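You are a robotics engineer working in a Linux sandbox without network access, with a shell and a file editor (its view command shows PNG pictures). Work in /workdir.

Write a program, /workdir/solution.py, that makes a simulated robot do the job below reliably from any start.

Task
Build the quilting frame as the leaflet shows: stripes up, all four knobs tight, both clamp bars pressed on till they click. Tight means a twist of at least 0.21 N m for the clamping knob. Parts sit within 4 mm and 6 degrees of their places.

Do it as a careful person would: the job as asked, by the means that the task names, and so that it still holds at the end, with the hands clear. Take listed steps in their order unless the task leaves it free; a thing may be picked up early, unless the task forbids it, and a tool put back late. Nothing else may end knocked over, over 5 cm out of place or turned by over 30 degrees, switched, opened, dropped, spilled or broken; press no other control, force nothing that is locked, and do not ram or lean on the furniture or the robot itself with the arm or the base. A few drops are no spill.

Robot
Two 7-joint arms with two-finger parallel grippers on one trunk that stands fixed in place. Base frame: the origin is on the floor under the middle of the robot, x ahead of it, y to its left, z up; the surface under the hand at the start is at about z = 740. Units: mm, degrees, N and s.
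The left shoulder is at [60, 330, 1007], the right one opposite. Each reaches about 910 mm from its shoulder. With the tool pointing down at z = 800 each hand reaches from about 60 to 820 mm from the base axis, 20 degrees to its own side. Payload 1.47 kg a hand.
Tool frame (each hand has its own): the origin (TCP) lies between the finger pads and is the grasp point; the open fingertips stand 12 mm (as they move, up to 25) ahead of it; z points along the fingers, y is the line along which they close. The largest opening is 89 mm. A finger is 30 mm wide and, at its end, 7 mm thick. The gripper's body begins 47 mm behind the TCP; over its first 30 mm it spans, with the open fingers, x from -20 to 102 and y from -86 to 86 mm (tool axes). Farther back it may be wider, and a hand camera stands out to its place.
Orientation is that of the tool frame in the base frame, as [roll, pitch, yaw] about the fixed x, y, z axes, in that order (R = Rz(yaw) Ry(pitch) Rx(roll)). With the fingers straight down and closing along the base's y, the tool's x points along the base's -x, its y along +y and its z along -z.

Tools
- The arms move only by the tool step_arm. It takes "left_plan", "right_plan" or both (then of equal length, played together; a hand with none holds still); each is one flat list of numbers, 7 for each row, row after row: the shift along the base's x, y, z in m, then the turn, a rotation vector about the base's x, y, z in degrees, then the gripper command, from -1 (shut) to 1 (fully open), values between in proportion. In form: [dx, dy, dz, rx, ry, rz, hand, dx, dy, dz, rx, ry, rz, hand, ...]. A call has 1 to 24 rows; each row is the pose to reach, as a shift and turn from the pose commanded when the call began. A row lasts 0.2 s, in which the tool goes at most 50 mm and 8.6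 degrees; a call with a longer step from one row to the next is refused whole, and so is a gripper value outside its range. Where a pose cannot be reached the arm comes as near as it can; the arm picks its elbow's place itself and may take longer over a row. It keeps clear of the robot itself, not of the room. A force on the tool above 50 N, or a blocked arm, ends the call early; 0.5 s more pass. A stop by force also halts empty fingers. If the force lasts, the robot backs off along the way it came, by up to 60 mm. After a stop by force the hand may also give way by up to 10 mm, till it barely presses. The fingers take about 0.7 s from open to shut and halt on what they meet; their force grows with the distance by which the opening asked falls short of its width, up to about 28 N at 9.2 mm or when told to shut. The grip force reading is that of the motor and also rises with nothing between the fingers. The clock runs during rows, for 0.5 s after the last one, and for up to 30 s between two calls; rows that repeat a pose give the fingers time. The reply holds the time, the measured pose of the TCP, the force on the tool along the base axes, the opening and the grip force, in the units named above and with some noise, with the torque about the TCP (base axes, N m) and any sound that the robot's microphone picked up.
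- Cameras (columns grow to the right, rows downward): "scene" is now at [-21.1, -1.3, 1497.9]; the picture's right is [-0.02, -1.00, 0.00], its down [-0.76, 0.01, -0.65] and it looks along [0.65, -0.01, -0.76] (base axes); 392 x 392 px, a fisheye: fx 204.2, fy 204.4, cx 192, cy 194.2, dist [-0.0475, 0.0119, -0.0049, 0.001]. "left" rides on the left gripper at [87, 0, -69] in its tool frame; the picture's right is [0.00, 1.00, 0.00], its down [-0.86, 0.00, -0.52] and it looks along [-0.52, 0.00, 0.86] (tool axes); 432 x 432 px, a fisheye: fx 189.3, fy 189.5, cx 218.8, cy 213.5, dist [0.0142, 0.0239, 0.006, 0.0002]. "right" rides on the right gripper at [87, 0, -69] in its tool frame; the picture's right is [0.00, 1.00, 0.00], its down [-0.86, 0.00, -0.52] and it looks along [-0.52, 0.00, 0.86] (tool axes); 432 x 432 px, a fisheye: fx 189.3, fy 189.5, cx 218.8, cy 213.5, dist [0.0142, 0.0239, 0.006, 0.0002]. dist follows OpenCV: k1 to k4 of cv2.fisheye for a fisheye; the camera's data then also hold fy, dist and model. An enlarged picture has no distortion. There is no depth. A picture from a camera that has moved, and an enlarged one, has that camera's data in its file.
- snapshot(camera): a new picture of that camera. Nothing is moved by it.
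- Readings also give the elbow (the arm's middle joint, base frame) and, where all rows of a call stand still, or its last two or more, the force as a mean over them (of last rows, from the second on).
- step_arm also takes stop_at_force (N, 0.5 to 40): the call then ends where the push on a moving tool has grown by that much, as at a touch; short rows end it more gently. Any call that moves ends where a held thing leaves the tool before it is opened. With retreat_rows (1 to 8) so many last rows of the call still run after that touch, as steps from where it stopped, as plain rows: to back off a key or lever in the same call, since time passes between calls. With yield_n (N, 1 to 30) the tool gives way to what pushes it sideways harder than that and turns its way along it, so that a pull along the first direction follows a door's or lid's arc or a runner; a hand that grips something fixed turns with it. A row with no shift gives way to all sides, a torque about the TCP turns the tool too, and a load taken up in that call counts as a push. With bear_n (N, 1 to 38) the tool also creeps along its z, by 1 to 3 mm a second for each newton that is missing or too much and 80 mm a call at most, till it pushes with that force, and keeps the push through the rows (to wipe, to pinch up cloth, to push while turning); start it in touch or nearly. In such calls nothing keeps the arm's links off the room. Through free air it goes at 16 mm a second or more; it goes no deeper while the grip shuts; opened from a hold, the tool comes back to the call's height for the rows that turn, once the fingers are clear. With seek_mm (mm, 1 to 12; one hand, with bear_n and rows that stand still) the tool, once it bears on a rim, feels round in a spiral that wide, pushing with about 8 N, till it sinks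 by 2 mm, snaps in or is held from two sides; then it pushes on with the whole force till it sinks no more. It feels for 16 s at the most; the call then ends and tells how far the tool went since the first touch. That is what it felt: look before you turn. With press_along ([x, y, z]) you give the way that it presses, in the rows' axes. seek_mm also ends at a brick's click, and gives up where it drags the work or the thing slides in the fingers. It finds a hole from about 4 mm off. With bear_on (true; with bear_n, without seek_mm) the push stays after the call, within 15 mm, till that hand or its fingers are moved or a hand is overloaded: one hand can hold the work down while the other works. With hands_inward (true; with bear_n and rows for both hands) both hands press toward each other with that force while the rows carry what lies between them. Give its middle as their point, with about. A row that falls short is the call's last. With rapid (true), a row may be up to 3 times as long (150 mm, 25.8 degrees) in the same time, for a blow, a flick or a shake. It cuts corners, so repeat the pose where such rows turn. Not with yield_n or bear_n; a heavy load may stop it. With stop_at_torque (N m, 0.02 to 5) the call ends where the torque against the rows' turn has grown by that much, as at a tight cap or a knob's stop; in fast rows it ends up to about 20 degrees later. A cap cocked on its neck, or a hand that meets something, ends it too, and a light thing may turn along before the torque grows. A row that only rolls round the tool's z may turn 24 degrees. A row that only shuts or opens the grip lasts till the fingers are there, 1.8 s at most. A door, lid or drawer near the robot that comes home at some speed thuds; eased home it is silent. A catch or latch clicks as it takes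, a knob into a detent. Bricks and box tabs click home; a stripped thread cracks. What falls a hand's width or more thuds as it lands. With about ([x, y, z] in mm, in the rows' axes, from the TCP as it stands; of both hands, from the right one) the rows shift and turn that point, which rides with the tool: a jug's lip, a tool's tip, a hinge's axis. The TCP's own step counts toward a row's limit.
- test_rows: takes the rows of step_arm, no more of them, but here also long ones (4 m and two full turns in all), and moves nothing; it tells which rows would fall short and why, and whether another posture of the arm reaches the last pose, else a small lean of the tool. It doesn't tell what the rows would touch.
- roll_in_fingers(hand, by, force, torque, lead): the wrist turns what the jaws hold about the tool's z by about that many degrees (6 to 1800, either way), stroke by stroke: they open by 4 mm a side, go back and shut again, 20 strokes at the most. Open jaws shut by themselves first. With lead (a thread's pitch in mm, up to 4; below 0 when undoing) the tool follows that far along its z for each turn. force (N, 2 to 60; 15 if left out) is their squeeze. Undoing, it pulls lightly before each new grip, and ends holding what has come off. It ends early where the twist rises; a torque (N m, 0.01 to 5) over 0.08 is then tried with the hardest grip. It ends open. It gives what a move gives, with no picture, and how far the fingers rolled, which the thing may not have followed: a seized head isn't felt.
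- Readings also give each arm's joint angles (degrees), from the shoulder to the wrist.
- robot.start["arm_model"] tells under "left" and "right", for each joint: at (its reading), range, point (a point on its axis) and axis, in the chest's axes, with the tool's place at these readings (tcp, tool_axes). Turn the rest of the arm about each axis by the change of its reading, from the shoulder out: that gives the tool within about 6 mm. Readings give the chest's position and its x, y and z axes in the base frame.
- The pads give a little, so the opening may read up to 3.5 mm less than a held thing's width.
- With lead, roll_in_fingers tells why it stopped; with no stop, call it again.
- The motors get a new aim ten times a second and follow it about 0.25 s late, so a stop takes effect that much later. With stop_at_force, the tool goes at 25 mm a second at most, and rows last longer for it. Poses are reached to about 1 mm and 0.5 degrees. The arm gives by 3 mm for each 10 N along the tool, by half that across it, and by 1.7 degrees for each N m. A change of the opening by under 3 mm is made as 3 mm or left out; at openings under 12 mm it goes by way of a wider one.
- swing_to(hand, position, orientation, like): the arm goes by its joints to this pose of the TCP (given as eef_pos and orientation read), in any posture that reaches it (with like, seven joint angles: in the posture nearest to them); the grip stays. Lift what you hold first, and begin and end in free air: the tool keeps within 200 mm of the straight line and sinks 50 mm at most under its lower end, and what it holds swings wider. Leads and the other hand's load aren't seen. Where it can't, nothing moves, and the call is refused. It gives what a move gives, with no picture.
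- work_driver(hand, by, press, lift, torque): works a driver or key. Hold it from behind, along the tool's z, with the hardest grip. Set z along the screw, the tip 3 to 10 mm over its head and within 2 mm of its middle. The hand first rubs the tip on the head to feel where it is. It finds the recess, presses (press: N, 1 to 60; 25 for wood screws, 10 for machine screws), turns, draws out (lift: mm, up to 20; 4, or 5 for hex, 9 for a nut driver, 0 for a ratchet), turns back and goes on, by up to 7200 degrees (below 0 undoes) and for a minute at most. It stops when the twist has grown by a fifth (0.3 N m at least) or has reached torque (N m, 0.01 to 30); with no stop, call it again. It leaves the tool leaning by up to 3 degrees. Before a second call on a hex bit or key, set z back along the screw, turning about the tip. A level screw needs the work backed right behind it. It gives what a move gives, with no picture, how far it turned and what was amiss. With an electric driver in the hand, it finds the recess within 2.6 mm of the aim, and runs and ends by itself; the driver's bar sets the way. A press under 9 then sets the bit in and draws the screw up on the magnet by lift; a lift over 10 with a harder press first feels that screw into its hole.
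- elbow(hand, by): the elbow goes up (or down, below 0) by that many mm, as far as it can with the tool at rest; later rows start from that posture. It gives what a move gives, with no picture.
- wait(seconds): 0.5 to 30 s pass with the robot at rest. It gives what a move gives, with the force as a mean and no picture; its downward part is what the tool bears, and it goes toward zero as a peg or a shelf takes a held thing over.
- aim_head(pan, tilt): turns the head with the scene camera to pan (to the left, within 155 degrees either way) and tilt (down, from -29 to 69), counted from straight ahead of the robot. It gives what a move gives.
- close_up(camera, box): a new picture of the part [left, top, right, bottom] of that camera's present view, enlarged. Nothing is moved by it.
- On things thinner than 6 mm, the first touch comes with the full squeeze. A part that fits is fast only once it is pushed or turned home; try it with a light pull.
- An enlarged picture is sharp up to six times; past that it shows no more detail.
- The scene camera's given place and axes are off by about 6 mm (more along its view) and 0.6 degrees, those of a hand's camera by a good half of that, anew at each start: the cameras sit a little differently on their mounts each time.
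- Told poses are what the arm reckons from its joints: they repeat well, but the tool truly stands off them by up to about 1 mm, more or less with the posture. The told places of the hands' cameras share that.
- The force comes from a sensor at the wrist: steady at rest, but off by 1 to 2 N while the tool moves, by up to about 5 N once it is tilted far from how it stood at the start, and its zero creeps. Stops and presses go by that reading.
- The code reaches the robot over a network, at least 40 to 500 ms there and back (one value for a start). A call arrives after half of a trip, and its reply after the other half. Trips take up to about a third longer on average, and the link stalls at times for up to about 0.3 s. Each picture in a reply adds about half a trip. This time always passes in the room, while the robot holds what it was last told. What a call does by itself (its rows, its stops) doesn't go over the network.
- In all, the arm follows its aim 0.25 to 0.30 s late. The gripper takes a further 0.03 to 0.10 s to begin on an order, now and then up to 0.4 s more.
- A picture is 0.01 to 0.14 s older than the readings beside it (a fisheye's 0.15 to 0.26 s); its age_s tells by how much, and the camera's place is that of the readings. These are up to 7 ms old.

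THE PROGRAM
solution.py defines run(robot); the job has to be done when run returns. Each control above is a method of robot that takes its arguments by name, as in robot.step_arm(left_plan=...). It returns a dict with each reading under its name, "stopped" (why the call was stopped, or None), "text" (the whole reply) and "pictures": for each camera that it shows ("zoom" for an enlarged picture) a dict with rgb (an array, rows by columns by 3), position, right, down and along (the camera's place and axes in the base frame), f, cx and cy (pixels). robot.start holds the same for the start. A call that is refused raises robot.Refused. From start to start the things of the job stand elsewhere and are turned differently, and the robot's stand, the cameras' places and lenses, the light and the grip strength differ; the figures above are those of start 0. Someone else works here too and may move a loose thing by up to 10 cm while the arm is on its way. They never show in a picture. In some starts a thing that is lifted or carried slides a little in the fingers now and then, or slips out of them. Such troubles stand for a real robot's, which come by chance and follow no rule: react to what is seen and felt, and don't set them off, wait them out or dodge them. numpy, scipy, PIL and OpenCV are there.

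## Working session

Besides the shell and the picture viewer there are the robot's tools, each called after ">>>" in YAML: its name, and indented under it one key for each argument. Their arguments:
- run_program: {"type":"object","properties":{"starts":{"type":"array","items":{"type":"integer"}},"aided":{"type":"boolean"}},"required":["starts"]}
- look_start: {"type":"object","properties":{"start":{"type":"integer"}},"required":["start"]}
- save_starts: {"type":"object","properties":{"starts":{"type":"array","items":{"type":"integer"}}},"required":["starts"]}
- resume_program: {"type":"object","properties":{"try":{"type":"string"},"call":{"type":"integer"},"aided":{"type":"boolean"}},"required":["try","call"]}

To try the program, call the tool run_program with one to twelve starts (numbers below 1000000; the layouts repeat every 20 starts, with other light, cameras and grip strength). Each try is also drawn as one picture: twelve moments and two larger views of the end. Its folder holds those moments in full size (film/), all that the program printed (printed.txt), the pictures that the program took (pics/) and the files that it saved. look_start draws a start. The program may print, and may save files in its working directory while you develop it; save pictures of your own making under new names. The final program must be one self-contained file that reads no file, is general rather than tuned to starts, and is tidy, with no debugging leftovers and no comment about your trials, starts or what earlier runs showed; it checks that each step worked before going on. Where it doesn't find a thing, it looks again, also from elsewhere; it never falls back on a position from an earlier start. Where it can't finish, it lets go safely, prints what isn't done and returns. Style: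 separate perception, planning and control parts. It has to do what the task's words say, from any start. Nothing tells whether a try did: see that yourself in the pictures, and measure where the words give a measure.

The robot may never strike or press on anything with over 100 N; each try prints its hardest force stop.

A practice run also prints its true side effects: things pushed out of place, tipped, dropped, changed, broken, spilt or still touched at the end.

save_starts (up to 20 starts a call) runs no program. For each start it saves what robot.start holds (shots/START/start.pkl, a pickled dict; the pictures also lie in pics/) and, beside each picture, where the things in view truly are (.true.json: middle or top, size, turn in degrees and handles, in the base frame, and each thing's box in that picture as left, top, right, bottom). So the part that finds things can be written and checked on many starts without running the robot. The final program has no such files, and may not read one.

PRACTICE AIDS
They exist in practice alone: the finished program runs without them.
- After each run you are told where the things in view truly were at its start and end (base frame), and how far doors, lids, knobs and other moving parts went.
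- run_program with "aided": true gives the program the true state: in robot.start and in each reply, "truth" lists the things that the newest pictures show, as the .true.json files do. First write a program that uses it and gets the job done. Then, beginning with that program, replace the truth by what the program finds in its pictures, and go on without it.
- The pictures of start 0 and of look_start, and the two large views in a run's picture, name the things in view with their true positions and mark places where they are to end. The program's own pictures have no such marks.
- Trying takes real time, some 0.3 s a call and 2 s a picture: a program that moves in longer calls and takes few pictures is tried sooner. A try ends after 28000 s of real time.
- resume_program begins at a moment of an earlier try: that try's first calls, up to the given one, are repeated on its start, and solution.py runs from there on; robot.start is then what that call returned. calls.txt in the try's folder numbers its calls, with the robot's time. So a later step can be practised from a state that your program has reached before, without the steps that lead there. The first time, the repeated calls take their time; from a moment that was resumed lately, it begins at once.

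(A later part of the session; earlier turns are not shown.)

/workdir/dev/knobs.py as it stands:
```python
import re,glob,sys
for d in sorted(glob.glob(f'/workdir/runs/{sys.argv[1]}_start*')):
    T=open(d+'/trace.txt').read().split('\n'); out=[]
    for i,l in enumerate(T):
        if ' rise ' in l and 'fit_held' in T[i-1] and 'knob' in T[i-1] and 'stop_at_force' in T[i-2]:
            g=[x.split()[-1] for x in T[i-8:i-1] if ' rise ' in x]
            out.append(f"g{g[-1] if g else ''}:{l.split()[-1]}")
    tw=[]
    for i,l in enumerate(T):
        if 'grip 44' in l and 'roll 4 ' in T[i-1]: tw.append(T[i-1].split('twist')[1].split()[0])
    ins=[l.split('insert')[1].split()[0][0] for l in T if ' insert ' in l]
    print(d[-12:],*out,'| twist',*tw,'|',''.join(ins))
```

>>> run_program:
  starts: [102,103,104,105,107,108,109,110,112,114,115,116]

```text
start 102: the program ran to its end; ended at 1320 s after 907 calls; force stops 0; side effects: none; picture: runs/023_start102/film.png
truly, at the start (base frame, mm): frame base middle [570.0, -126.0, 759.0], turned -90.0 degrees; frame leg middle [631.0, 64.0, 802.0], turned -90.0 degrees; frame leg middle [628.0, -316.0, 802.0], turned -90.0 degrees; frame leg middle [556.0, 64.0, 802.0], turned -90.0 degrees; frame leg middle [553.0, -316.0, 802.0], turned -90.0 degrees; short rail middle [566.0, 124.0, 754.0], turned 0.0 degrees; striped long rail middle [527.0, 184.0, 754.0], turned 0.0 degrees; short rail middle [563.0, -376.0, 754.0], turned 0.0 degrees; striped long rail middle [522.0, -436.0, 754.0], turned 0.0 degrees; clamping knob middle [429.0, -136.0, 756.0], turned 176.0 degrees; clamping knob middle [413.0, -28.0, 756.0], turned 11.0 degrees; clamping knob middle [409.0, 47.0, 756.0], turned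 -16.0 degrees; clamping knob middle [376.0, -299.0, 756.0], turned 42.0 degrees; clamp bar middle [593.0, 272.0, 760.0], turned 151.0 degrees; clamp bar middle [489.0, -506.0, 764.0], turned 11.0 degrees; bar rest middle [547.0, 249.0, 755.0], turned -90.0 degrees
truly, at the end (base frame, mm): frame base middle [570.0, -125.0, 759.0], turned -91.0 degrees; frame leg middle [644.0, -11.0, 808.0], turned -92.0 degrees; frame leg middle [640.0, -241.0, 808.0], turned -92.0 degrees; frame leg middle [499.0, -9.0, 808.0], turned -92.0 degrees; frame leg middle [497.0, -240.0, 808.0], turned -92.0 degrees; short rail middle [571.0, -11.0, 835.0], turned -1.0 degrees; striped long rail middle [498.0, -125.0, 847.0], turned -91.0 degrees; short rail middle [569.0, -240.0, 835.0], turned 0.0 degrees; striped long rail middle [642.0, -126.0, 847.0], turned 89.0 degrees; clamping knob middle [640.0, -241.0, 861.0], turned 168.0 degrees; clamping knob middle [499.0, -9.0, 861.0], turned -6.0 degrees; clamping knob middle [644.0, -11.0, 861.0], turned -131.0 degrees; clamping knob middle [497.0, -240.0, 861.0], turned 171.0 degrees; clamp bar middle [498.0, -125.0, 855.0], turned 89.0 degrees; clamp bar middle [642.0, -126.0, 855.0], turned 89.0 degrees; bar rest middle [542.0, -501.0, 755.0], turned -90.0 degrees
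#215 Setback: a short rail is not where it was.
#615 Setback: the place of the knob can't be looked at.
#663 Setback: the fingers did not close on the knob.
#907 The quilting frame is built.

start 103: the program ran to its end; ended at 1205 s after 782 calls; force stops 0; side effects: none; picture: runs/023_start103/film.png
truly, at the start (base frame, mm): frame base middle [570.0, 14.0, 759.0], turned -88.0 degrees; frame leg middle [624.0, 206.0, 802.0], turned -88.0 degrees; frame leg middle [635.0, -174.0, 802.0], turned -88.0 degrees; frame leg middle [549.0, 204.0, 802.0], turned -88.0 degrees; frame leg middle [560.0, -176.0, 802.0], turned -88.0 degrees; short rail middle [558.0, 264.0, 754.0], turned 2.0 degrees; striped long rail middle [516.0, 323.0, 754.0], turned 2.0 degrees; short rail middle [572.0, -236.0, 754.0], turned 2.0 degrees; striped long rail middle [533.0, -297.0, 754.0], turned 2.0 degrees; clamping knob middle [391.0, 216.0, 756.0], turned -127.0 degrees; clamping knob middle [384.0, 6.0, 756.0], turned -78.0 degrees; clamping knob middle [406.0, 115.0, 756.0], turned -6.0 degrees; clamping knob middle [389.0, 60.0, 756.0], turned 71.0 degrees; clamp bar middle [560.0, 419.0, 756.0], turned -139.0 degrees; clamp bar middle [484.0, -418.0, 750.0], turned 176.0 degrees; bar rest middle [534.0, 388.0, 755.0], turned -88.0 degrees
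truly, at the end (base frame, mm): frame base middle [571.0, 15.0, 759.0], turned -89.0 degrees; frame leg middle [642.0, 131.0, 808.0], turned -90.0 degrees; frame leg middle [644.0, -99.0, 808.0], turned 0.0 degrees; frame leg middle [498.0, 129.0, 808.0], turned -90.0 degrees; frame leg middle [501.0, -101.0, 808.0], turned -91.0 degrees; short rail middle [569.0, 129.0, 835.0], turned 1.0 degrees; striped long rail middle [642.0, 16.0, 847.0], turned -89.0 degrees; short rail middle [572.0, -100.0, 835.0], turned 0.0 degrees; striped long rail middle [499.0, 14.0, 847.0], turned 91.0 degrees; clamping knob middle [642.0, 131.0, 861.0], turned -14.0 degrees; clamping knob middle [501.0, -101.0, 861.0], turned 27.0 degrees; clamping knob middle [498.0, 129.0, 861.0], turned 50.0 degrees; clamping knob middle [644.0, -99.0, 861.0], turned 144.0 degrees; clamp bar middle [642.0, 16.0, 855.0], turned 91.0 degrees; clamp bar middle [499.0, 14.0, 855.0], turned 91.0 degrees; bar rest middle [534.0, 388.0, 755.0], turned -88.0 degrees
#782 The quilting frame is built.

start 104: the program ran to its end; ended at 1189 s after 811 calls; force stops 0; side effects: none; picture: runs/023_start104/film.png
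truly, at the start (base frame, mm): frame base middle [412.0, -54.0, 759.0], turned -90.0 degrees; frame leg middle [472.0, 136.0, 802.0], turned -90.0 degrees; frame leg middle [472.0, -244.0, 802.0], turned -90.0 degrees; frame leg middle [397.0, 136.0, 802.0], turned -90.0 degrees; frame leg middle [397.0, -244.0, 802.0], turned -90.0 degrees; short rail middle [407.0, 196.0, 754.0], turned 0.0 degrees; striped long rail middle [252.0, 292.0, 754.0], turned 89.0 degrees; short rail middle [407.0, -304.0, 754.0], turned 0.0 degrees; striped long rail middle [367.0, -364.0, 754.0], turned 0.0 degrees; clamping knob middle [302.0, 144.0, 756.0], turned 13.0 degrees; clamping knob middle [346.0, -260.0, 756.0], turned -93.0 degrees; clamping knob middle [217.0, 107.0, 756.0], turned -63.0 degrees; clamping knob middle [284.0, -37.0, 756.0], turned 162.0 degrees; clamp bar middle [380.0, 346.0, 756.0], turned -151.0 degrees; clamp bar middle [297.0, -419.0, 763.0], turned 6.0 degrees; red project board middle [367.0, -54.0, 744.0], turned -90.0 degrees
truly, at the end (base frame, mm): frame base middle [413.0, -54.0, 759.0], turned -90.0 degrees; frame leg middle [484.0, 61.0, 808.0], turned -91.0 degrees; frame leg middle [485.0, -169.0, 808.0], turned -91.0 degrees; frame leg middle [341.0, 61.0, 808.0], turned -91.0 degrees; frame leg middle [341.0, -169.0, 808.0], turned -91.0 degrees; short rail middle [413.0, 60.0, 835.0], turned 0.0 degrees; striped long rail middle [341.0, -55.0, 847.0], turned 90.0 degrees; short rail middle [413.0, -170.0, 835.0], turned 0.0 degrees; striped long rail middle [485.0, -54.0, 847.0], turned 90.0 degrees; clamping knob middle [484.0, 61.0, 861.0], turned 46.0 degrees; clamping knob middle [485.0, -169.0, 861.0], turned 101.0 degrees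; clamping knob middle [341.0, 61.0, 861.0], turned 42.0 degrees; clamping knob middle [341.0, -169.0, 861.0], turned 144.0 degrees; clamp bar middle [485.0, -54.0, 855.0], turned 90.0 degrees; clamp bar middle [341.0, -55.0, 855.0], turned 90.0 degrees; bar rest middle [387.0, 322.0, 755.0], turned -89.0 degrees
#811 The quilting frame is built.

start 105: the program ran to its end; ended at 1359 s after 866 calls; force stops 0; side effects: none; picture: runs/023_start105/film.png
truly, at the start (base frame, mm): frame base middle [518.0, -37.0, 759.0], turned -89.0 degrees; frame leg middle [576.0, 153.0, 802.0], turned -89.0 degrees; frame leg middle [580.0, -227.0, 802.0], turned -89.0 degrees; frame leg middle [501.0, 152.0, 802.0], turned -89.0 degrees; frame leg middle [505.0, -228.0, 802.0], turned -89.0 degrees; short rail middle [566.0, 221.0, 754.0], turned 175.0 degrees; striped long rail middle [470.0, 272.0, 754.0], turned 1.0 degrees; short rail middle [516.0, -287.0, 754.0], turned 1.0 degrees; striped long rail middle [542.0, -336.0, 754.0], turned -177.0 degrees; clamping knob middle [307.0, -117.0, 753.0], turned -69.0 degrees; clamping knob middle [376.0, -47.0, 756.0], turned 151.0 degrees; clamping knob middle [322.0, -51.0, 756.0], turned -90.0 degrees; clamping knob middle [334.0, -229.0, 756.0], turned -169.0 degrees; clamp bar middle [489.0, 370.0, 756.0], turned 161.0 degrees; clamp bar middle [501.0, -458.0, 751.0], turned 177.0 degrees; red project board middle [473.0, -38.0, 744.0], turned -89.0 degrees
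truly, at the end (base frame, mm): frame base middle [519.0, -37.0, 759.0], turned -90.0 degrees; frame leg middle [590.0, 78.0, 808.0], turned -91.0 degrees; frame leg middle [592.0, -151.0, 808.0], turned -91.0 degrees; frame leg middle [446.0, 77.0, 808.0], turned -91.0 degrees; frame leg middle [448.0, -153.0, 808.0], turned -91.0 degrees; short rail middle [518.0, 78.0, 835.0], turned -180.0 degrees; striped long rail middle [447.0, -38.0, 847.0], turned -90.0 degrees; short rail middle [520.0, -152.0, 835.0], turned 1.0 degrees; striped long rail middle [591.0, -37.0, 847.0], turned -89.0 degrees; clamping knob middle [448.0, -153.0, 861.0], turned 115.0 degrees; clamping knob middle [590.0, 78.0, 861.0], turned 40.0 degrees; clamping knob middle [446.0, 77.0, 861.0], turned 58.0 degrees; clamping knob middle [592.0, -151.0, 861.0], turned -34.0 degrees; clamp bar middle [447.0, -38.0, 855.0], turned 90.0 degrees; clamp bar middle [591.0, -37.0, 855.0], turned 91.0 degrees; bar rest middle [489.0, 337.0, 755.0], turned -89.0 degrees
#263 Setback: the long rail has left the fingers.
#343 Setback: the long rail has left the fingers.
#866 The quilting frame is built.

start 107: the program ran to its end; ended at 1199 s after 768 calls; force stops 0; side effects: none; picture: runs/023_start107/film.png
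truly, at the start (base frame, mm): frame base middle [573.0, -28.0, 759.0], turned -90.0 degrees; frame leg middle [633.0, 162.0, 802.0], turned -90.0 degrees; frame leg middle [633.0, -218.0, 802.0], turned -90.0 degrees; frame leg middle [558.0, 162.0, 802.0], turned -90.0 degrees; frame leg middle [558.0, -218.0, 802.0], turned -90.0 degrees; short rail middle [424.0, 206.0, 754.0], turned -2.0 degrees; striped long rail middle [528.0, 282.0, 754.0], turned 0.0 degrees; short rail middle [568.0, -278.0, 754.0], turned 0.0 degrees; striped long rail middle [672.0, -329.0, 754.0], turned 176.0 degrees; clamping knob middle [599.0, 216.0, 756.0], turned 133.0 degrees; clamping knob middle [380.0, -192.0, 756.0], turned 34.0 degrees; clamping knob middle [399.0, 7.0, 756.0], turned -19.0 degrees; clamping knob middle [507.0, -209.0, 756.0], turned -17.0 degrees; clamp bar middle [476.0, 397.0, 757.0], turned 51.0 degrees; clamp bar middle [518.0, -458.0, 754.0], turned 27.0 degrees; red project board middle [528.0, -28.0, 744.0], turned -90.0 degrees
truly, at the end (base frame, mm): frame base middle [574.0, -28.0, 759.0], turned -90.0 degrees; frame leg middle [646.0, 87.0, 808.0], turned -92.0 degrees; frame leg middle [645.0, -143.0, 808.0], turned -92.0 degrees; frame leg middle [502.0, 87.0, 808.0], turned -91.0 degrees; frame leg middle [501.0, -143.0, 808.0], turned -92.0 degrees; short rail middle [573.0, 87.0, 835.0], turned 0.0 degrees; striped long rail middle [502.0, -29.0, 847.0], turned -90.0 degrees; short rail middle [573.0, -143.0, 835.0], turned 0.0 degrees; striped long rail middle [645.0, -28.0, 847.0], turned -90.0 degrees; clamping knob middle [646.0, 87.0, 861.0], turned -119.0 degrees; clamping knob middle [501.0, -143.0, 861.0], turned 137.0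 degrees; clamping knob middle [502.0, 87.0, 861.0], turned 139.0 degrees; clamping knob middle [645.0, -143.0, 861.0], turned 160.0 degrees; clamp bar middle [645.0, -28.0, 855.0], turned 90.0 degrees; clamp bar middle [502.0, -29.0, 855.0], turned 90.0 degrees; bar rest middle [548.0, -403.0, 755.0], turned -90.0 degrees
#768 The quilting frame is built.

start 108: the program ran to its end; ended at 1654 s after 1167 calls; force stops 0; side effects: none; picture: runs/023_start108/film.png
truly, at the start (base frame, mm): frame base middle [527.0, -23.0, 759.0], turned -90.0 degrees; frame leg middle [586.0, 168.0, 802.0], turned -90.0 degrees; frame leg middle [588.0, -212.0, 802.0], turned -90.0 degrees; frame leg middle [511.0, 167.0, 802.0], turned -90.0 degrees; frame leg middle [513.0, -213.0, 802.0], turned -90.0 degrees; short rail middle [521.0, 227.0, 754.0], turned 0.0 degrees; striped long rail middle [481.0, 287.0, 754.0], turned 0.0 degrees; short rail middle [524.0, -273.0, 754.0], turned 0.0 degrees; striped long rail middle [484.0, -333.0, 754.0], turned 0.0 degrees; clamping knob middle [332.0, -249.0, 756.0], turned -26.0 degrees; clamping knob middle [376.0, -120.0, 756.0], turned -34.0 degrees; clamping knob middle [385.0, 89.0, 756.0], turned -130.0 degrees; clamping knob middle [418.0, -202.0, 756.0], turned -79.0 degrees; clamp bar middle [561.0, 392.0, 754.0], turned 156.0 degrees; clamp bar middle [456.0, -470.0, 750.0], turned 165.0 degrees; red project board middle [482.0, -23.0, 744.0], turned -90.0 degrees
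truly, at the end (base frame, mm): frame base middle [528.0, -23.0, 759.0], turned -90.0 degrees; frame leg middle [600.0, 93.0, 808.0], turned -92.0 degrees; frame leg middle [601.0, -137.0, 808.0], turned -91.0 degrees; frame leg middle [456.0, 92.0, 808.0], turned -91.0 degrees; frame leg middle [456.0, -138.0, 808.0], turned -91.0 degrees; short rail middle [527.0, 92.0, 835.0], turned 1.0 degrees; striped long rail middle [456.0, -22.0, 847.0], turned -90.0 degrees; short rail middle [529.0, -138.0, 835.0], turned -1.0 degrees; striped long rail middle [601.0, -23.0, 847.0], turned 90.0 degrees; clamping knob middle [456.0, -138.0, 861.0], turned 116.0 degrees; clamping knob middle [600.0, 93.0, 861.0], turned -112.0 degrees; clamping knob middle [456.0, 92.0, 861.0], turned 116.0 degrees; clamping knob middle [601.0, -137.0, 861.0], turned 157.0 degrees; clamp bar middle [456.0, -22.0, 855.0], turned -90.0 degrees; clamp bar middle [601.0, -23.0, 855.0], turned -90.0 degrees; bar rest middle [504.0, -398.0, 755.0], turned -90.0 degrees
#185 Setback: the short rail has left the fingers.
#863 Setback: the clamp bar has left the fingers.
#1167 The quilting frame is built.

start 109: the program ran to its end; ended at 1600 s after 961 calls; force stops 0; side effects: none; picture: runs/023_start109/film.png
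truly, at the start (base frame, mm): frame base middle [516.0, -103.0, 759.0], turned -92.0 degrees; frame leg middle [581.0, 85.0, 802.0], turned -92.0 degrees; frame leg middle [571.0, -294.0, 802.0], turned -92.0 degrees; frame leg middle [506.0, 87.0, 802.0], turned -92.0 degrees; frame leg middle [496.0, -292.0, 802.0], turned -92.0 degrees; short rail middle [518.0, 147.0, 754.0], turned -2.0 degrees; striped long rail middle [480.0, 208.0, 754.0], turned -2.0 degrees; short rail middle [504.0, -353.0, 754.0], turned -2.0 degrees; striped long rail middle [463.0, -412.0, 754.0], turned -2.0 degrees; clamping knob middle [325.0, -6.0, 756.0], turned 43.0 degrees; clamping knob middle [330.0, 90.0, 756.0], turned -14.0 degrees; clamping knob middle [414.0, -304.0, 756.0], turned 133.0 degrees; clamping knob middle [324.0, -207.0, 756.0], turned 31.0 degrees; clamp bar middle [537.0, 327.0, 750.0], turned 16.0 degrees; clamp bar middle [459.0, -543.0, 748.0], turned -164.0 degrees; red project board middle [471.0, -102.0, 744.0], turned -92.0 degrees
truly, at the end (base frame, mm): frame base middle [518.0, -103.0, 759.0], turned -92.0 degrees; frame leg middle [594.0, 10.0, 808.0], turned -94.0 degrees; frame leg middle [585.0, -220.0, 808.0], turned -94.0 degrees; frame leg middle [450.0, 15.0, 808.0], turned -93.0 degrees; frame leg middle [441.0, -215.0, 808.0], turned -94.0 degrees; short rail middle [521.0, 12.0, 835.0], turned -2.0 degrees; striped long rail middle [446.0, -100.0, 847.0], turned -92.0 degrees; short rail middle [514.0, -217.0, 835.0], turned -2.0 degrees; striped long rail middle [590.0, -105.0, 847.0], turned 88.0 degrees; clamping knob middle [450.0, 15.0, 861.0], turned 178.0 degrees; clamping knob middle [594.0, 10.0, 861.0], turned 114.0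 degrees; clamping knob middle [585.0, -220.0, 861.0], turned -111.0 degrees; clamping knob middle [441.0, -215.0, 861.0], turned 16.0 degrees; clamp bar middle [446.0, -100.0, 855.0], turned 88.0 degrees; clamp bar middle [590.0, -105.0, 855.0], turned 88.0 degrees; bar rest middle [481.0, -477.0, 755.0], turned -92.0 degrees
#503 Setback: a knob is not where it was.
#961 The quilting frame is built.

start 110: the program ran to its end; ended at 1244 s after 825 calls; force stops 0; side effects: none; picture: runs/023_start110/film.png
truly, at the start (base frame, mm): frame base middle [563.0, -45.0, 759.0], turned -90.0 degrees; frame leg middle [622.0, 146.0, 802.0], turned -90.0 degrees; frame leg middle [624.0, -234.0, 802.0], turned -90.0 degrees; frame leg middle [547.0, 145.0, 802.0], turned -90.0 degrees; frame leg middle [549.0, -235.0, 802.0], turned -90.0 degrees; short rail middle [557.0, 205.0, 754.0], turned 0.0 degrees; striped long rail middle [590.0, 259.0, 754.0], turned 2.0 degrees; short rail middle [546.0, -297.0, 754.0], turned -177.0 degrees; striped long rail middle [520.0, -355.0, 754.0], turned 0.0 degrees; clamping knob middle [375.0, -70.0, 756.0], turned 31.0 degrees; clamping knob middle [386.0, -305.0, 756.0], turned 111.0 degrees; clamping knob middle [446.0, -220.0, 756.0], turned -21.0 degrees; clamping knob middle [364.0, 39.0, 756.0], turned 60.0 degrees; clamp bar middle [524.0, 312.0, 764.0], turned 177.0 degrees; clamp bar middle [445.0, -436.0, 762.0], turned 13.0 degrees; bar rest middle [535.0, 330.0, 755.0], turned -90.0 degrees
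truly, at the end (base frame, mm): frame base middle [565.0, -43.0, 759.0], turned -91.0 degrees; frame leg middle [638.0, 71.0, 808.0], turned -92.0 degrees; frame leg middle [636.0, -159.0, 808.0], turned -92.0 degrees; frame leg middle [495.0, 73.0, 808.0], turned -92.0 degrees; frame leg middle [492.0, -157.0, 808.0], turned -92.0 degrees; short rail middle [566.0, 72.0, 835.0], turned 0.0 degrees; striped long rail middle [637.0, -44.0, 847.0], turned -91.0 degrees; short rail middle [563.0, -158.0, 835.0], turned 179.0 degrees; striped long rail middle [494.0, -43.0, 847.0], turned 90.0 degrees; clamping knob middle [638.0, 71.0, 861.0], turned 178.0 degrees; clamping knob middle [492.0, -157.0, 861.0], turned -115.0 degrees; clamping knob middle [636.0, -159.0, 861.0], turned -138.0 degrees; clamping knob middle [495.0, 73.0, 861.0], turned -173.0 degrees; clamp bar middle [494.0, -43.0, 855.0], turned 90.0 degrees; clamp bar middle [637.0, -44.0, 855.0], turned -91.0 degrees; bar rest middle [535.0, 330.0, 755.0], turned -90.0 degrees
#672 Setback: the clamp bar has left the fingers.
#825 The quilting frame is built.

start 112: the program ran to its end; ended at 1242 s after 725 calls; force stops 0; side effects: none; picture: runs/023_start112/film.png
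truly, at the start (base frame, mm): frame base middle [505.0, -18.0, 759.0], turned -89.0 degrees; frame leg middle [563.0, 172.0, 802.0], turned -89.0 degrees; frame leg middle [567.0, -208.0, 802.0], turned -89.0 degrees; frame leg middle [488.0, 171.0, 802.0], turned -89.0 degrees; frame leg middle [492.0, -209.0, 802.0], turned -89.0 degrees; short rail middle [497.0, 232.0, 754.0], turned 1.0 degrees; striped long rail middle [457.0, 291.0, 754.0], turned 1.0 degrees; short rail middle [502.0, -268.0, 754.0], turned 1.0 degrees; striped long rail middle [463.0, -329.0, 754.0], turned 1.0 degrees; clamping knob middle [350.0, 146.0, 756.0], turned -110.0 degrees; clamping knob middle [327.0, -114.0, 756.0], turned -21.0 degrees; clamping knob middle [369.0, 197.0, 756.0], turned 167.0 degrees; clamping knob middle [319.0, -285.0, 756.0], turned 178.0 degrees; clamp bar middle [422.0, 360.0, 764.0], turned -18.0 degrees; clamp bar middle [553.0, -392.0, 764.0], turned -13.0 degrees; red project board middle [460.0, -19.0, 744.0], turned -89.0 degrees
truly, at the end (base frame, mm): frame base middle [506.0, -18.0, 759.0], turned -89.0 degrees; frame leg middle [577.0, 98.0, 808.0], turned -91.0 degrees; frame leg middle [580.0, -132.0, 808.0], turned -90.0 degrees; frame leg middle [433.0, 96.0, 808.0], turned -89.0 degrees; frame leg middle [435.0, -134.0, 808.0], turned -91.0 degrees; short rail middle [504.0, 97.0, 835.0], turned 1.0 degrees; striped long rail middle [435.0, -20.0, 847.0], turned -89.0 degrees; short rail middle [507.0, -133.0, 835.0], turned 1.0 degrees; striped long rail middle [577.0, -17.0, 847.0], turned 91.0 degrees; clamping knob middle [433.0, 96.0, 861.0], turned -12.0 degrees; clamping knob middle [435.0, -134.0, 861.0], turned 77.0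 degrees; clamping knob middle [577.0, 98.0, 861.0], turned -68.0 degrees; clamping knob middle [580.0, -132.0, 861.0], turned -51.0 degrees; clamp bar middle [435.0, -20.0, 855.0], turned -89.0 degrees; clamp bar middle [577.0, -17.0, 855.0], turned 91.0 degrees; bar rest middle [476.0, 356.0, 755.0], turned -89.0 degrees
#725 The quilting frame is built.

start 114: the program ran to its end; ended at 1069 s after 741 calls; force stops 0; side effects: none; picture: runs/023_start114/film.png
truly, at the start (base frame, mm): frame base middle [418.0, -52.0, 759.0], turned -90.0 degrees; frame leg middle [478.0, 138.0, 802.0], turned -90.0 degrees; frame leg middle [478.0, -242.0, 802.0], turned -90.0 degrees; frame leg middle [403.0, 138.0, 802.0], turned -90.0 degrees; frame leg middle [403.0, -242.0, 802.0], turned -90.0 degrees; short rail middle [413.0, 198.0, 754.0], turned 0.0 degrees; striped long rail middle [373.0, 258.0, 754.0], turned 0.0 degrees; short rail middle [413.0, -302.0, 754.0], turned 0.0 degrees; striped long rail middle [374.0, -362.0, 754.0], turned 0.0 degrees; clamping knob middle [243.0, -24.0, 756.0], turned -166.0 degrees; clamping knob middle [233.0, 200.0, 756.0], turned -102.0 degrees; clamping knob middle [254.0, 60.0, 756.0], turned 137.0 degrees; clamping knob middle [249.0, -219.0, 756.0], turned -45.0 degrees; clamp bar middle [452.0, 368.0, 756.0], turned 81.0 degrees; clamp bar middle [373.0, -452.0, 757.0], turned -38.0 degrees; red project board middle [373.0, -52.0, 744.0], turned -90.0 degrees
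truly, at the end (base frame, mm): frame base middle [418.0, -52.0, 759.0], turned -91.0 degrees; frame leg middle [492.0, 62.0, 808.0], turned -93.0 degrees; frame leg middle [488.0, -168.0, 808.0], turned -91.0 degrees; frame leg middle [348.0, 64.0, 808.0], turned -92.0 degrees; frame leg middle [345.0, -166.0, 808.0], turned -93.0 degrees; short rail middle [419.0, 62.0, 835.0], turned -1.0 degrees; striped long rail middle [490.0, -53.0, 847.0], turned -91.0 degrees; short rail middle [416.0, -167.0, 835.0], turned -1.0 degrees; striped long rail middle [346.0, -51.0, 847.0], turned 89.0 degrees; clamping knob middle [488.0, -168.0, 861.0], turned -76.0 degrees; clamping knob middle [492.0, 62.0, 861.0], turned 24.0 degrees; clamping knob middle [348.0, 64.0, 861.0], turned -21.0 degrees; clamping knob middle [345.0, -166.0, 861.0], turned 57.0 degrees; clamp bar middle [490.0, -53.0, 855.0], turned -91.0 degrees; clamp bar middle [346.0, -51.0, 855.0], turned 89.0 degrees; bar rest middle [392.0, -427.0, 755.0], turned -90.0 degrees
#741 The quilting frame is built.

start 115: the program ran to its end; ended at 1548 s after 847 calls; force stops 0; side effects: none; picture: runs/023_start115/film.png
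truly, at the start (base frame, mm): frame base middle [564.0, -71.0, 759.0], turned -89.0 degrees; frame leg middle [621.0, 120.0, 802.0], turned -89.0 degrees; frame leg middle [627.0, -260.0, 802.0], turned -89.0 degrees; frame leg middle [546.0, 118.0, 802.0], turned -89.0 degrees; frame leg middle [552.0, -261.0, 802.0], turned -89.0 degrees; short rail middle [555.0, 179.0, 754.0], turned 1.0 degrees; striped long rail middle [590.0, 229.0, 754.0], turned 177.0 degrees; short rail middle [563.0, -321.0, 754.0], turned 1.0 degrees; striped long rail middle [524.0, -382.0, 754.0], turned 1.0 degrees; clamping knob middle [411.0, 96.0, 756.0], turned 177.0 degrees; clamping knob middle [390.0, 150.0, 756.0], turned -49.0 degrees; clamping knob middle [412.0, -306.0, 756.0], turned 90.0 degrees; clamping knob middle [435.0, -163.0, 756.0], turned 93.0 degrees; clamp bar middle [614.0, 346.0, 757.0], turned -15.0 degrees; clamp bar middle [565.0, -480.0, 757.0], turned -147.0 degrees; red project board middle [519.0, -72.0, 744.0], turned -89.0 degrees
truly, at the end (base frame, mm): frame base middle [566.0, -71.0, 759.0], turned -89.0 degrees; frame leg middle [635.0, 46.0, 808.0], turned -90.0 degrees; frame leg middle [641.0, -184.0, 808.0], turned -90.0 degrees; frame leg middle [491.0, 42.0, 808.0], turned -90.0 degrees; frame leg middle [497.0, -187.0, 808.0], turned -89.0 degrees; short rail middle [562.0, 45.0, 835.0], turned 2.0 degrees; striped long rail middle [494.0, -73.0, 847.0], turned 92.0 degrees; short rail middle [569.0, -186.0, 835.0], turned 1.0 degrees; striped long rail middle [638.0, -69.0, 847.0], turned 91.0 degrees; clamping knob middle [491.0, 42.0, 861.0], turned -87.0 degrees; clamping knob middle [635.0, 46.0, 861.0], turned 72.0 degrees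; clamping knob middle [641.0, -184.0, 861.0], turned -131.0 degrees; clamping knob middle [497.0, -187.0, 861.0], turned 71.0 degrees; clamp bar middle [494.0, -73.0, 855.0], turned 92.0 degrees; clamp bar middle [638.0, -69.0, 855.0], turned -89.0 degrees; bar rest middle [533.0, 303.0, 755.0], turned -89.0 degrees
#847 The quilting frame is built.

start 116: the program ran to its end; ended at 1227 s after 774 calls; force stops 0; side effects: none; picture: runs/023_start116/film.png
truly, at the start (base frame, mm): frame base middle [558.0, -169.0, 759.0], turned -88.0 degrees; frame leg middle [612.0, 23.0, 802.0], turned -88.0 degrees; frame leg middle [624.0, -357.0, 802.0], turned -88.0 degrees; frame leg middle [537.0, 20.0, 802.0], turned -88.0 degrees; frame leg middle [550.0, -360.0, 802.0], turned -88.0 degrees; short rail middle [545.0, 81.0, 754.0], turned 2.0 degrees; striped long rail middle [503.0, 139.0, 754.0], turned 2.0 degrees; short rail middle [561.0, -419.0, 754.0], turned 2.0 degrees; striped long rail middle [523.0, -480.0, 754.0], turned 2.0 degrees; clamping knob middle [495.0, 31.0, 756.0], turned -61.0 degrees; clamping knob middle [367.0, -203.0, 756.0], turned -92.0 degrees; clamping knob middle [485.0, -375.0, 756.0], turned -92.0 degrees; clamping knob middle [372.0, -112.0, 756.0], turned 103.0 degrees; clamp bar middle [553.0, 257.0, 750.0], turned -174.0 degrees; clamp bar middle [546.0, -545.0, 764.0], turned 2.0 degrees; bar rest middle [521.0, 205.0, 755.0], turned -88.0 degrees
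truly, at the end (base frame, mm): frame base middle [559.0, -169.0, 759.0], turned -88.0 degrees; frame leg middle [627.0, -52.0, 808.0], turned 0.0 degrees; frame leg middle [635.0, -282.0, 808.0], turned -89.0 degrees; frame leg middle [483.0, -57.0, 808.0], turned -90.0 degrees; frame leg middle [491.0, -287.0, 808.0], turned -89.0 degrees; short rail middle [555.0, -54.0, 835.0], turned 2.0 degrees; striped long rail middle [630.0, -167.0, 847.0], turned 92.0 degrees; short rail middle [563.0, -284.0, 835.0], turned 3.0 degrees; striped long rail middle [487.0, -172.0, 847.0], turned 92.0 degrees; clamping knob middle [627.0, -52.0, 861.0], turned 43.0 degrees; clamping knob middle [491.0, -287.0, 861.0], turned 2.0 degrees; clamping knob middle [635.0, -282.0, 861.0], turned 82.0 degrees; clamping knob middle [483.0, -57.0, 861.0], turned -157.0 degrees; clamp bar middle [630.0, -167.0, 855.0], turned 92.0 degrees; clamp bar middle [487.0, -172.0, 855.0], turned 92.0 degrees; bar rest middle [546.0, -545.0, 755.0], turned -88.0 degrees
#184 Setback: a short rail is not where it was.
#774 The quilting frame is built.
```

```bash
cd /workdir && python3 dev/knobs.py 023 2>&1 | cut -c1-260 | head -120; ls runs/023_start102; for d in runs/023_start*; do echo $d $(grep -c snap $d/trace.txt) snaps $(grep -ci thud $d/trace.txt) thuds; done
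```

```text
023_start102 g0.2:7.1 g0.0:7.3 g0.2:7.5 g:6.4 g-0.1:7.7 | twist 0.40 0.45 0.37 0.37 | TFTTTTTTTTTTTTTT
023_start103 g-0.1:7.4 g0.4:9.3 g-0.3:7.5 g0.3:7.4 g0.2:7.7 | twist 0.45 0.39 0.50 0.44 | TTTTTTTTTFTTTTFT
023_start104 g0.4:7.7 g0.4:7.2 g0.3:7.8 g-1.2:9.9 g-0.5:9.4 g0.5:7.1 | twist 0.35 0.44 0.39 0.45 | TTTFTTTTTTTTFFTFTT
023_start105 g0.4:7.1 g-2.6:7.3 g0.4:7.5 g0.2:7.4 | twist 0.40 0.49 0.40 0.44 | TTTTTTTTTTTTTT
023_start107 g-0.4:7.2 g-0.0:7.4 g0.0:7.4 g0.0:7.9 | twist 0.40 0.49 0.45 0.46 | TTTTTTTTTTTTTT
023_start108 g0.3:7.4 g0.7:7.8 g0.3:7.3 g0.3:9.5 g-0.2:7.5 | twist 0.43 0.40 0.43 0.41 | TTTTTTTTTTTFTFFFTFFFFFFFFFFFFFFFT
023_start109 g0.3:7.2 g0.3:7.4 g0.4:7.5 g0.4:7.3 | twist 0.30 0.45 0.38 0.46 0.49 | FTTTTTTTTTTTTTFFFFFFFFFFFFT
023_start110 g-0.1:7.7 g-0.2:7.3 g0.2:7.5 g-0.1:7.4 | twist 0.44 0.47 0.42 0.42 | TTFTTTTTTTTTTTFT
023_start112 g0.1:7.4 g-0.3:7.2 g0.1:7.7 g0.2:7.4 | twist 0.42 0.43 0.39 0.35 | TTTTTTTTTTTTTT
023_start114 g0.2:7.8 g-0.1:7.1 g0.3:7.4 g-0.1:7.9 | twist 0.36 0.38 0.40 0.43 0.42 | TTTTTTTTTTTTTFT
023_start115 g0.4:7.5 g0.3:7.4 g-0.6:9.7 g-0.1:9.8 g0.0:7.1 g0.1:7.5 | twist 0.49 0.43 0.36 0.50 | TTTTTTTTTTFFFTTTFFFFT
023_start116 g0.2:7.2 g0.3:7.9 g0.4:7.0 g0.6:7.4 | twist 0.45 0.45 0.44 0.39 | FTTTTTTTTTTTTTT
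calls.txt
film
film.png
pics
printed.txt
replies.pkl
solution.py
trace.txt
runs/023_start102 2 snaps 0 thuds
runs/023_start103 2 snaps 0 thuds
runs/023_start104 2 snaps 0 thuds
runs/023_start105 2 snaps 1 thuds
runs/023_start107 2 snaps 0 thuds
runs/023_start108 2 snaps 1 thuds
runs/023_start109 2 snaps 0 thuds
runs/023_start110 2 snaps 1 thuds
runs/023_start112 2 snaps 0 thuds
runs/023_start114 2 snaps 0 thuds
runs/023_start115 2 snaps 0 thuds
runs/023_start116 2 snaps 0 thuds
```

View /workdir/runs/023_start108/film.png

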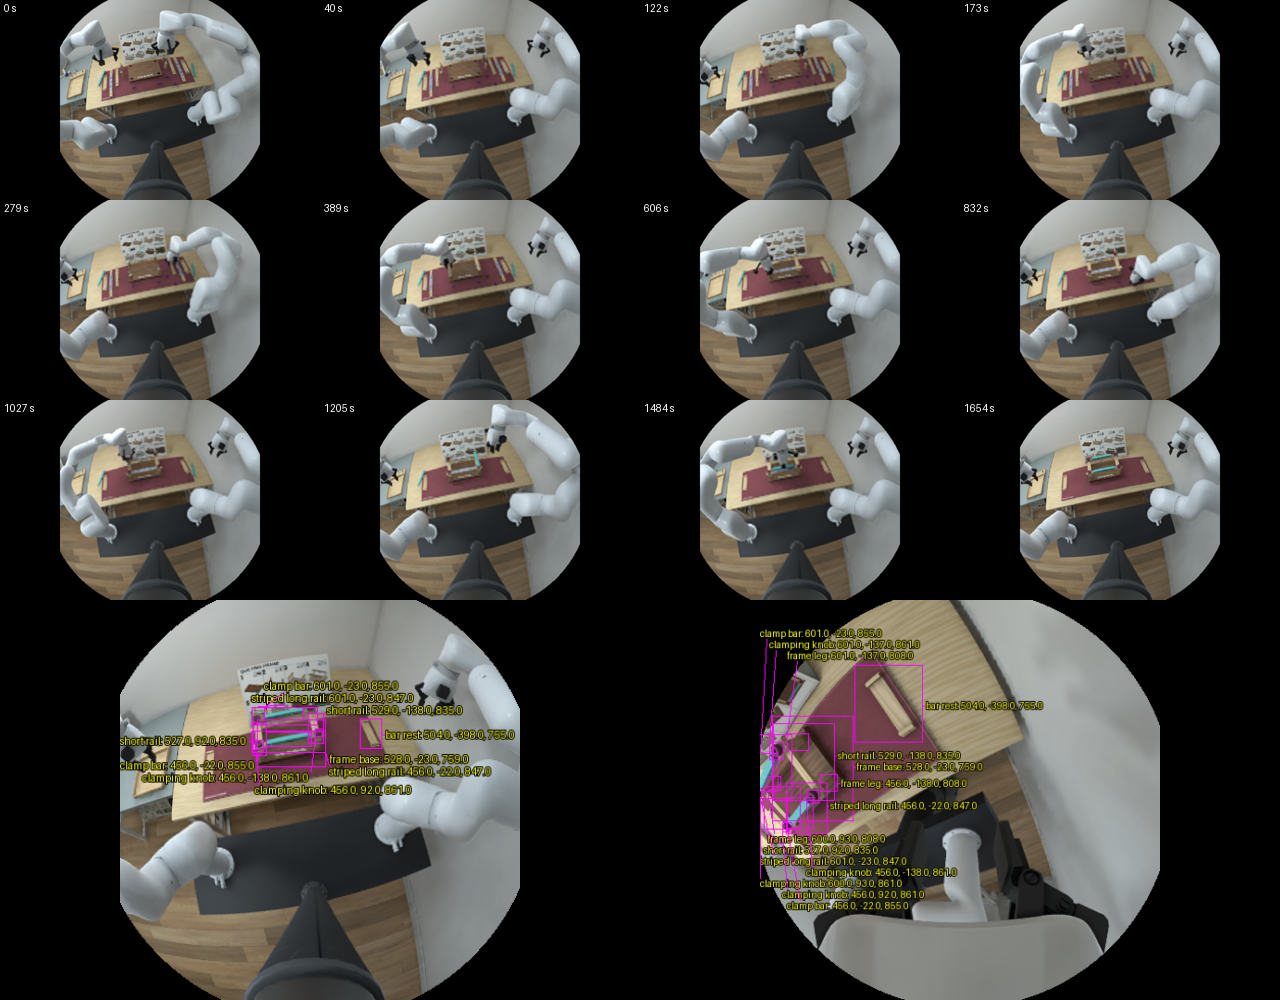

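```bash
cd /workdir && cat tr.sh; grep -n "=====" runs/023_start109/trace.txt | tail -5; awk -F'[# ]' '$2>=720 && $2<=830' runs/023_start109/trace.txt | cut -c1-210 | head -150
```

```text
#!/bin/bash
# tr.sh RUN from to : trace without the routine lines
awk -F'[# ]' -v a=${2:-0} -v b=${3:-99999} '$2>=a && $2<=b' runs/$1/trace.txt | grep -vE "roll -?(2[6-9][0-9]|3[0-9][0-9]) twist -?0\.0|stop_at_torque': 0.15.*op [0-9.]+ $|grip 44 -> 4[345]|grip 0 -> (29|30|31)\.. at \[.* 88[2-5]\.|sight_seat \[" | sed -E "s/truetilt/tt/; s/stopped in row ([0-9]+) \((left|right) hand\): /STOP\1 /; s/; the commanded pose.*//; s/\{'stop_at_force': ([0-9.]+)\}/feel\1/; s/\{'stop_at_torque': ([0-9.]+)\}/tq\1/; s/ +/ /g" | cut -c1-${4:-170}
483:#590 t1027 next_task ===== left knob [329.1  93.4 749.6] -> [ 72. 115.] 
563:#674 t1196 next_task ===== right clamp bar [ 457.4 -546.1  750.4] -> [72.  0.] 
577:#703 t1252 next_task ===== right clamp bar [ 510.9 -217.4  876. ] -> [72.  0.] 
606:#746 t1314 next_task ===== left clamp bar [538.4 323.8 758.6] -> [-72.   0.] 
725:#911 t1519 next_task ===== right clamp bar [522.7  12.8 876.5] -> [-72.   0.] 
#720 t1280     {'stop_at_force': 4} [510.5, -216.5, 896.6] F [1.0, 0.0, -0.2] T [-0.02, 0.15, 0.02] op 38.0 
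#721 t1281 grip 0 -> 20.0 at [ 510.5 -216.6  896.8] lean 1 j7 17.7 
#724 t1283 fit_held 1.00 moved [0.  0.7 0. ] [ 0.1 -0.1  0.1] clamp bar at [ 511.1 -217.9  902.8] tilt 1.0 
#725 t1283 choose_release cost 0 lean 0 slot True at [ 588.6 -105.6  879.2] open 38 
#728 t1290 fit_frame 0.85 moved [ 0.2 -0.7  0.3] base at [ 517.5 -103.2  759. ] tilt 0.0 
#728 t1290 support sight_seat 0.95
#728 t1290 sight_seat [ 0.  -0.1  0.1 -0.  -0.  -0.1] 
#730 t1290 fit_held 1.00 moved [ 0.9 -1.2 -0. ] [ 0.  -0.2 -0.1] clamp bar at [ 538.1 -102.2  885. ] tilt 0.2 
#733 t1298     {'stop_at_force': 4} [590.2, -106.8, 881.9] F [0.3, -0.6, 0.7] T [0.01, 0.03, -0.02] op 20.0 stopped in row 8 (right hand): FORCE; the commanded pose now lies on the row's line, as far along as t
#735 t1298 fit_held 1.00 moved [ 0.  -0.5  0. ] [0.  0.3 0. ] clamp bar at [ 589.4 -105.5  857.7] tilt 0.3 
#735 t1298 rise 2.8 
#735 t1298 insert True (0, 0) 
#736 t1301 grip 38 -> 38.0 at [ 590.3 -106.8  881.8] lean 0 j7 -62.1 
#736 t1301 rise 2.8 
#740 t1306     {'stop_at_force': 4} [589.9, -105.2, 890.8] F [0.2, -0.3, 0.3] T [-0.01, 0.03, 0.01] op 0.0 stopped in row 8 (right hand): FORCE; the commanded pose now lies on the row's line, as far along as t
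#741 t1310     {'bear_n': 36} [593.1, -105.5, 889.5] F [-10.1, -7.0, 36.9] T [-0.29, 0.54, 0.02] op 0.0 heard: snap
#744 t1314 grip 50.0 -> 50.0 at [ 585.8 -105.9  910. ] lean 1 j7 -62.0 
#746 t1314 fit_frame 0.91 moved [ 0.  -1.5 -0.4] base at [ 517.5 -104.7  759. ] tilt 0.0 
#746 t1314 rise 1.4 
#746 t1314 sits True clamp bar [72.  0.] score 1.00 
#746 t1314 confirm >>> Fitted clamp bar 
#746 t1314 next_task ===== left clamp bar [538.4 323.8 758.6] -> [-72.   0.] 
#749 t1323 swing [-36.5 -19.5  -2.8 117.9  -0.8  81.6   0.9] at [ 349.6 -572.1 1080. ] 
#749 t1323 withdraw park 
#755 t1330 pin_down 0.82 clamp bar at [536.6 326.3 750.3] tilt 3.3 
#755 t1330 fit_resting clamp bar at [536.5 326.5 750. ] tilt 0.0 
#760 t1336 support take 1.00
#760 t1336 fit_resting clamp bar at [536.3 326.2 750.1] tilt 0.0 
#761 t1340     {'stop_at_force': 4} [536.7, 326.4, 774.9] F [-0.4, -0.1, -0.1] T [0.01, -0.05, -0.01] op 38.0 
#762 t1341 grip 0 -> 20.0 at [536.7 326.4 775.1] lean 0 j7 19.3 
#765 t1343 fit_held 1.00 moved [0.5 0.1 0. ] [ 0.  -0.4  0.3] clamp bar at [537.2 326.  780. ] tilt 0.4 
#766 t1343 choose_release cost 0 lean 0 slot True at [ 445.7 -101.5  880.1] open 38 
#769 t1352 fit_frame 0.82 moved [-0.3  2.1  0. ] base at [ 517.3 -102.5  759. ] tilt 0.0 
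#769 t1352 support sight_seat 0.96
#769 t1352 sight_seat [-0.3 -0.   0.  -0.   0.   0. ] 
#771 t1352 fit_held 1.00 moved [-0.1  0.7  0.1] [ 0.   1.3 -0. ] clamp bar at [394.4 -99.9 885.1] tilt 1.3 
#774 t1359     {'stop_at_force': 4} [445.6, -100.4, 886.6] F [-0.6, 0.3, 0.9] T [-0.04, -0.02, 0.07] op 20.0 stopped in row 6 (left hand): FORCE; the commanded pose now lies on the row's line, as far along as t
#776 t1359 fit_held 0.99 moved [ 0.5  0.1 -0. ] [ 0.1 -0.   0.2] clamp bar at [ 444.7 -100.7  861.5] tilt 0.3 
#776 t1359 rise 6.8 
#777 t1363 insert False (0, 0) 
#778 t1363 choose_release cost 0 lean 1 slot True at [446.3 -99.4 880.2] open 38 
#781 t1366 fit_frame 0.83 moved [ 0.1 -0.1 -0. ] base at [ 517.3 -102.7  759. ] tilt 0.0 
#781 t1366 support sight_seat 0.97
#781 t1366 sight_seat [-0.3 -0.   0.  -0.   0.   0.1] 
#783 t1366 fit_held 0.92 moved [ 0.1 -0.2  0.1] [ 0.  -0.  -0.1] clamp bar at [395.8 -97.5 884.6] tilt 0.4 
#786 t1373     {'stop_at_force': 4} [446.0, -100.1, 886.3] F [-0.7, -0.9, 1.2] T [-0.08, -0.02, -0.03] op 20.0 stopped in row 6 (left hand): FORCE; the commanded pose now lies on the row's line, as far along as
#788 t1373 fit_held 0.95 moved [-0.1  0.1  0.1] [ 0. -0. -0.] clamp bar at [ 445.  -100.4  861. ] tilt 0.2 
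#788 t1373 rise 6.3 
#789 t1377 insert False (0, 0) 
#790 t1377 choose_release cost 0 lean 1 slot True at [446.3 -99.5 880.3] open 38 
#793 t1380 fit_frame 0.81 moved [ 0.1 -0.1 -0. ] base at [ 517.4 -102.8  759. ] tilt 0.0 
#793 t1380 support sight_seat 0.96
#793 t1380 sight_seat [-0.2  0.   0.  -0.   0.   0. ] 
#795 t1380 fit_held 0.90 moved [ 0.  -0.4  0.1] [0.  0.2 0. ] clamp bar at [395.8 -97.6 885.3] tilt 0.1 
#798 t1387     {'stop_at_force': 4} [445.7, -100.7, 887.1] F [-0.8, 0.5, 0.5] T [-0.04, 0.0, 0.06] op 20.0 stopped in row 6 (left hand): FORCE; the commanded pose now lies on the row's line, as far along as th
#800 t1387 fit_held 1.00 moved [-0.2  0.5  0. ] [ 0.  -0.1 -0. ] clamp bar at [ 444.6 -100.6  861.8] tilt 0.4 
#800 t1387 rise 7.2 
#801 t1390 insert False (1.3, 0) 
#802 t1390 choose_release cost 0 lean 1 slot True at [446.6 -99.8 880.4] open 38 
#805 t1394 fit_frame 0.81 moved [-0.1  0.3 -0. ] base at [ 517.3 -102.5  759. ] tilt 0.0 
#805 t1394 support sight_seat 0.97
#805 t1394 sight_seat [-0.3 -0.   0.  -0.   0.   0. ] 
#807 t1394 fit_held 0.96 moved [ 0.3 -0.4  0.1] [ 0.  -0.  -0.1] clamp bar at [396.4 -98.2 885.1] tilt 0.2 
#810 t1400     {'stop_at_force': 4} [446.3, -98.6, 892.4] F [-0.4, -0.2, 0.1] T [-0.03, -0.03, -0.02] op 20.0 stopped in row 3 (left hand): FORCE; the commanded pose now lies on the row's line, as far along as 
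#812 t1400 fit_held 0.98 moved [ 0.1  0.1 -0. ] [-0.1 -0.1  0.2] clamp bar at [445.4 -99.1 867. ] tilt 0.2 
#812 t1400 rise 12.2 
#813 t1404 insert False (-1.3, 0) 
#814 t1404 choose_release cost 0 lean 1 slot True at [446.3 -99.  880.5] open 38 
#817 t1407 fit_frame 0.83 moved [-0.  -0.1 -0. ] base at [ 517.3 -102.5  759. ] tilt 0.0 
#817 t1407 support sight_seat 0.96
#817 t1407 sight_seat [-0.3 -0.   0.  -0.   0.   0.1] 
#819 t1407 fit_held 1.00 moved [-0.9 -0.1  4. ] [ 0.4 -1.6 -0.2] clamp bar at [395.5 -96.6 882.1] tilt 1.9 
#819 t1407 insert False (0, 1.3) 
#820 t1407 choose_release cost 0 lean 1 slot True at [446.3 -99.2 884.5] open 38 
#823 t1412 fit_frame 0.82 moved [ 0.1 -0.3  0. ] base at [ 517.3 -102.8  759. ] tilt 0.0 
#823 t1412 support sight_seat 0.96
#823 t1412 sight_seat [-0.2  0.   0.  -0.   0.   0. ] 
#825 t1412 fit_held 1.00 moved [ 0.3  0.  -0. ] [-0.1 -0.2 -0. ] clamp bar at [395.3 -97.5 885.4] tilt 0.4 
#828 t1419     {'stop_at_force': 4} [447.6, -99.7, 892.5] F [-0.1, -0.3, 0.3] T [0.06, -0.03, -0.02] op 20.0 stopped in row 6 (left hand): FORCE; the commanded pose now lies on the row's line, as far along as t
#830 t1419 fit_held 1.00 moved [-0.2 -0.  -0. ] [-0.1 -0.1 -0. ] clamp bar at [446.6 -99.9 863.2] tilt 0.6 
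#830 t1419 rise 8.9 
```

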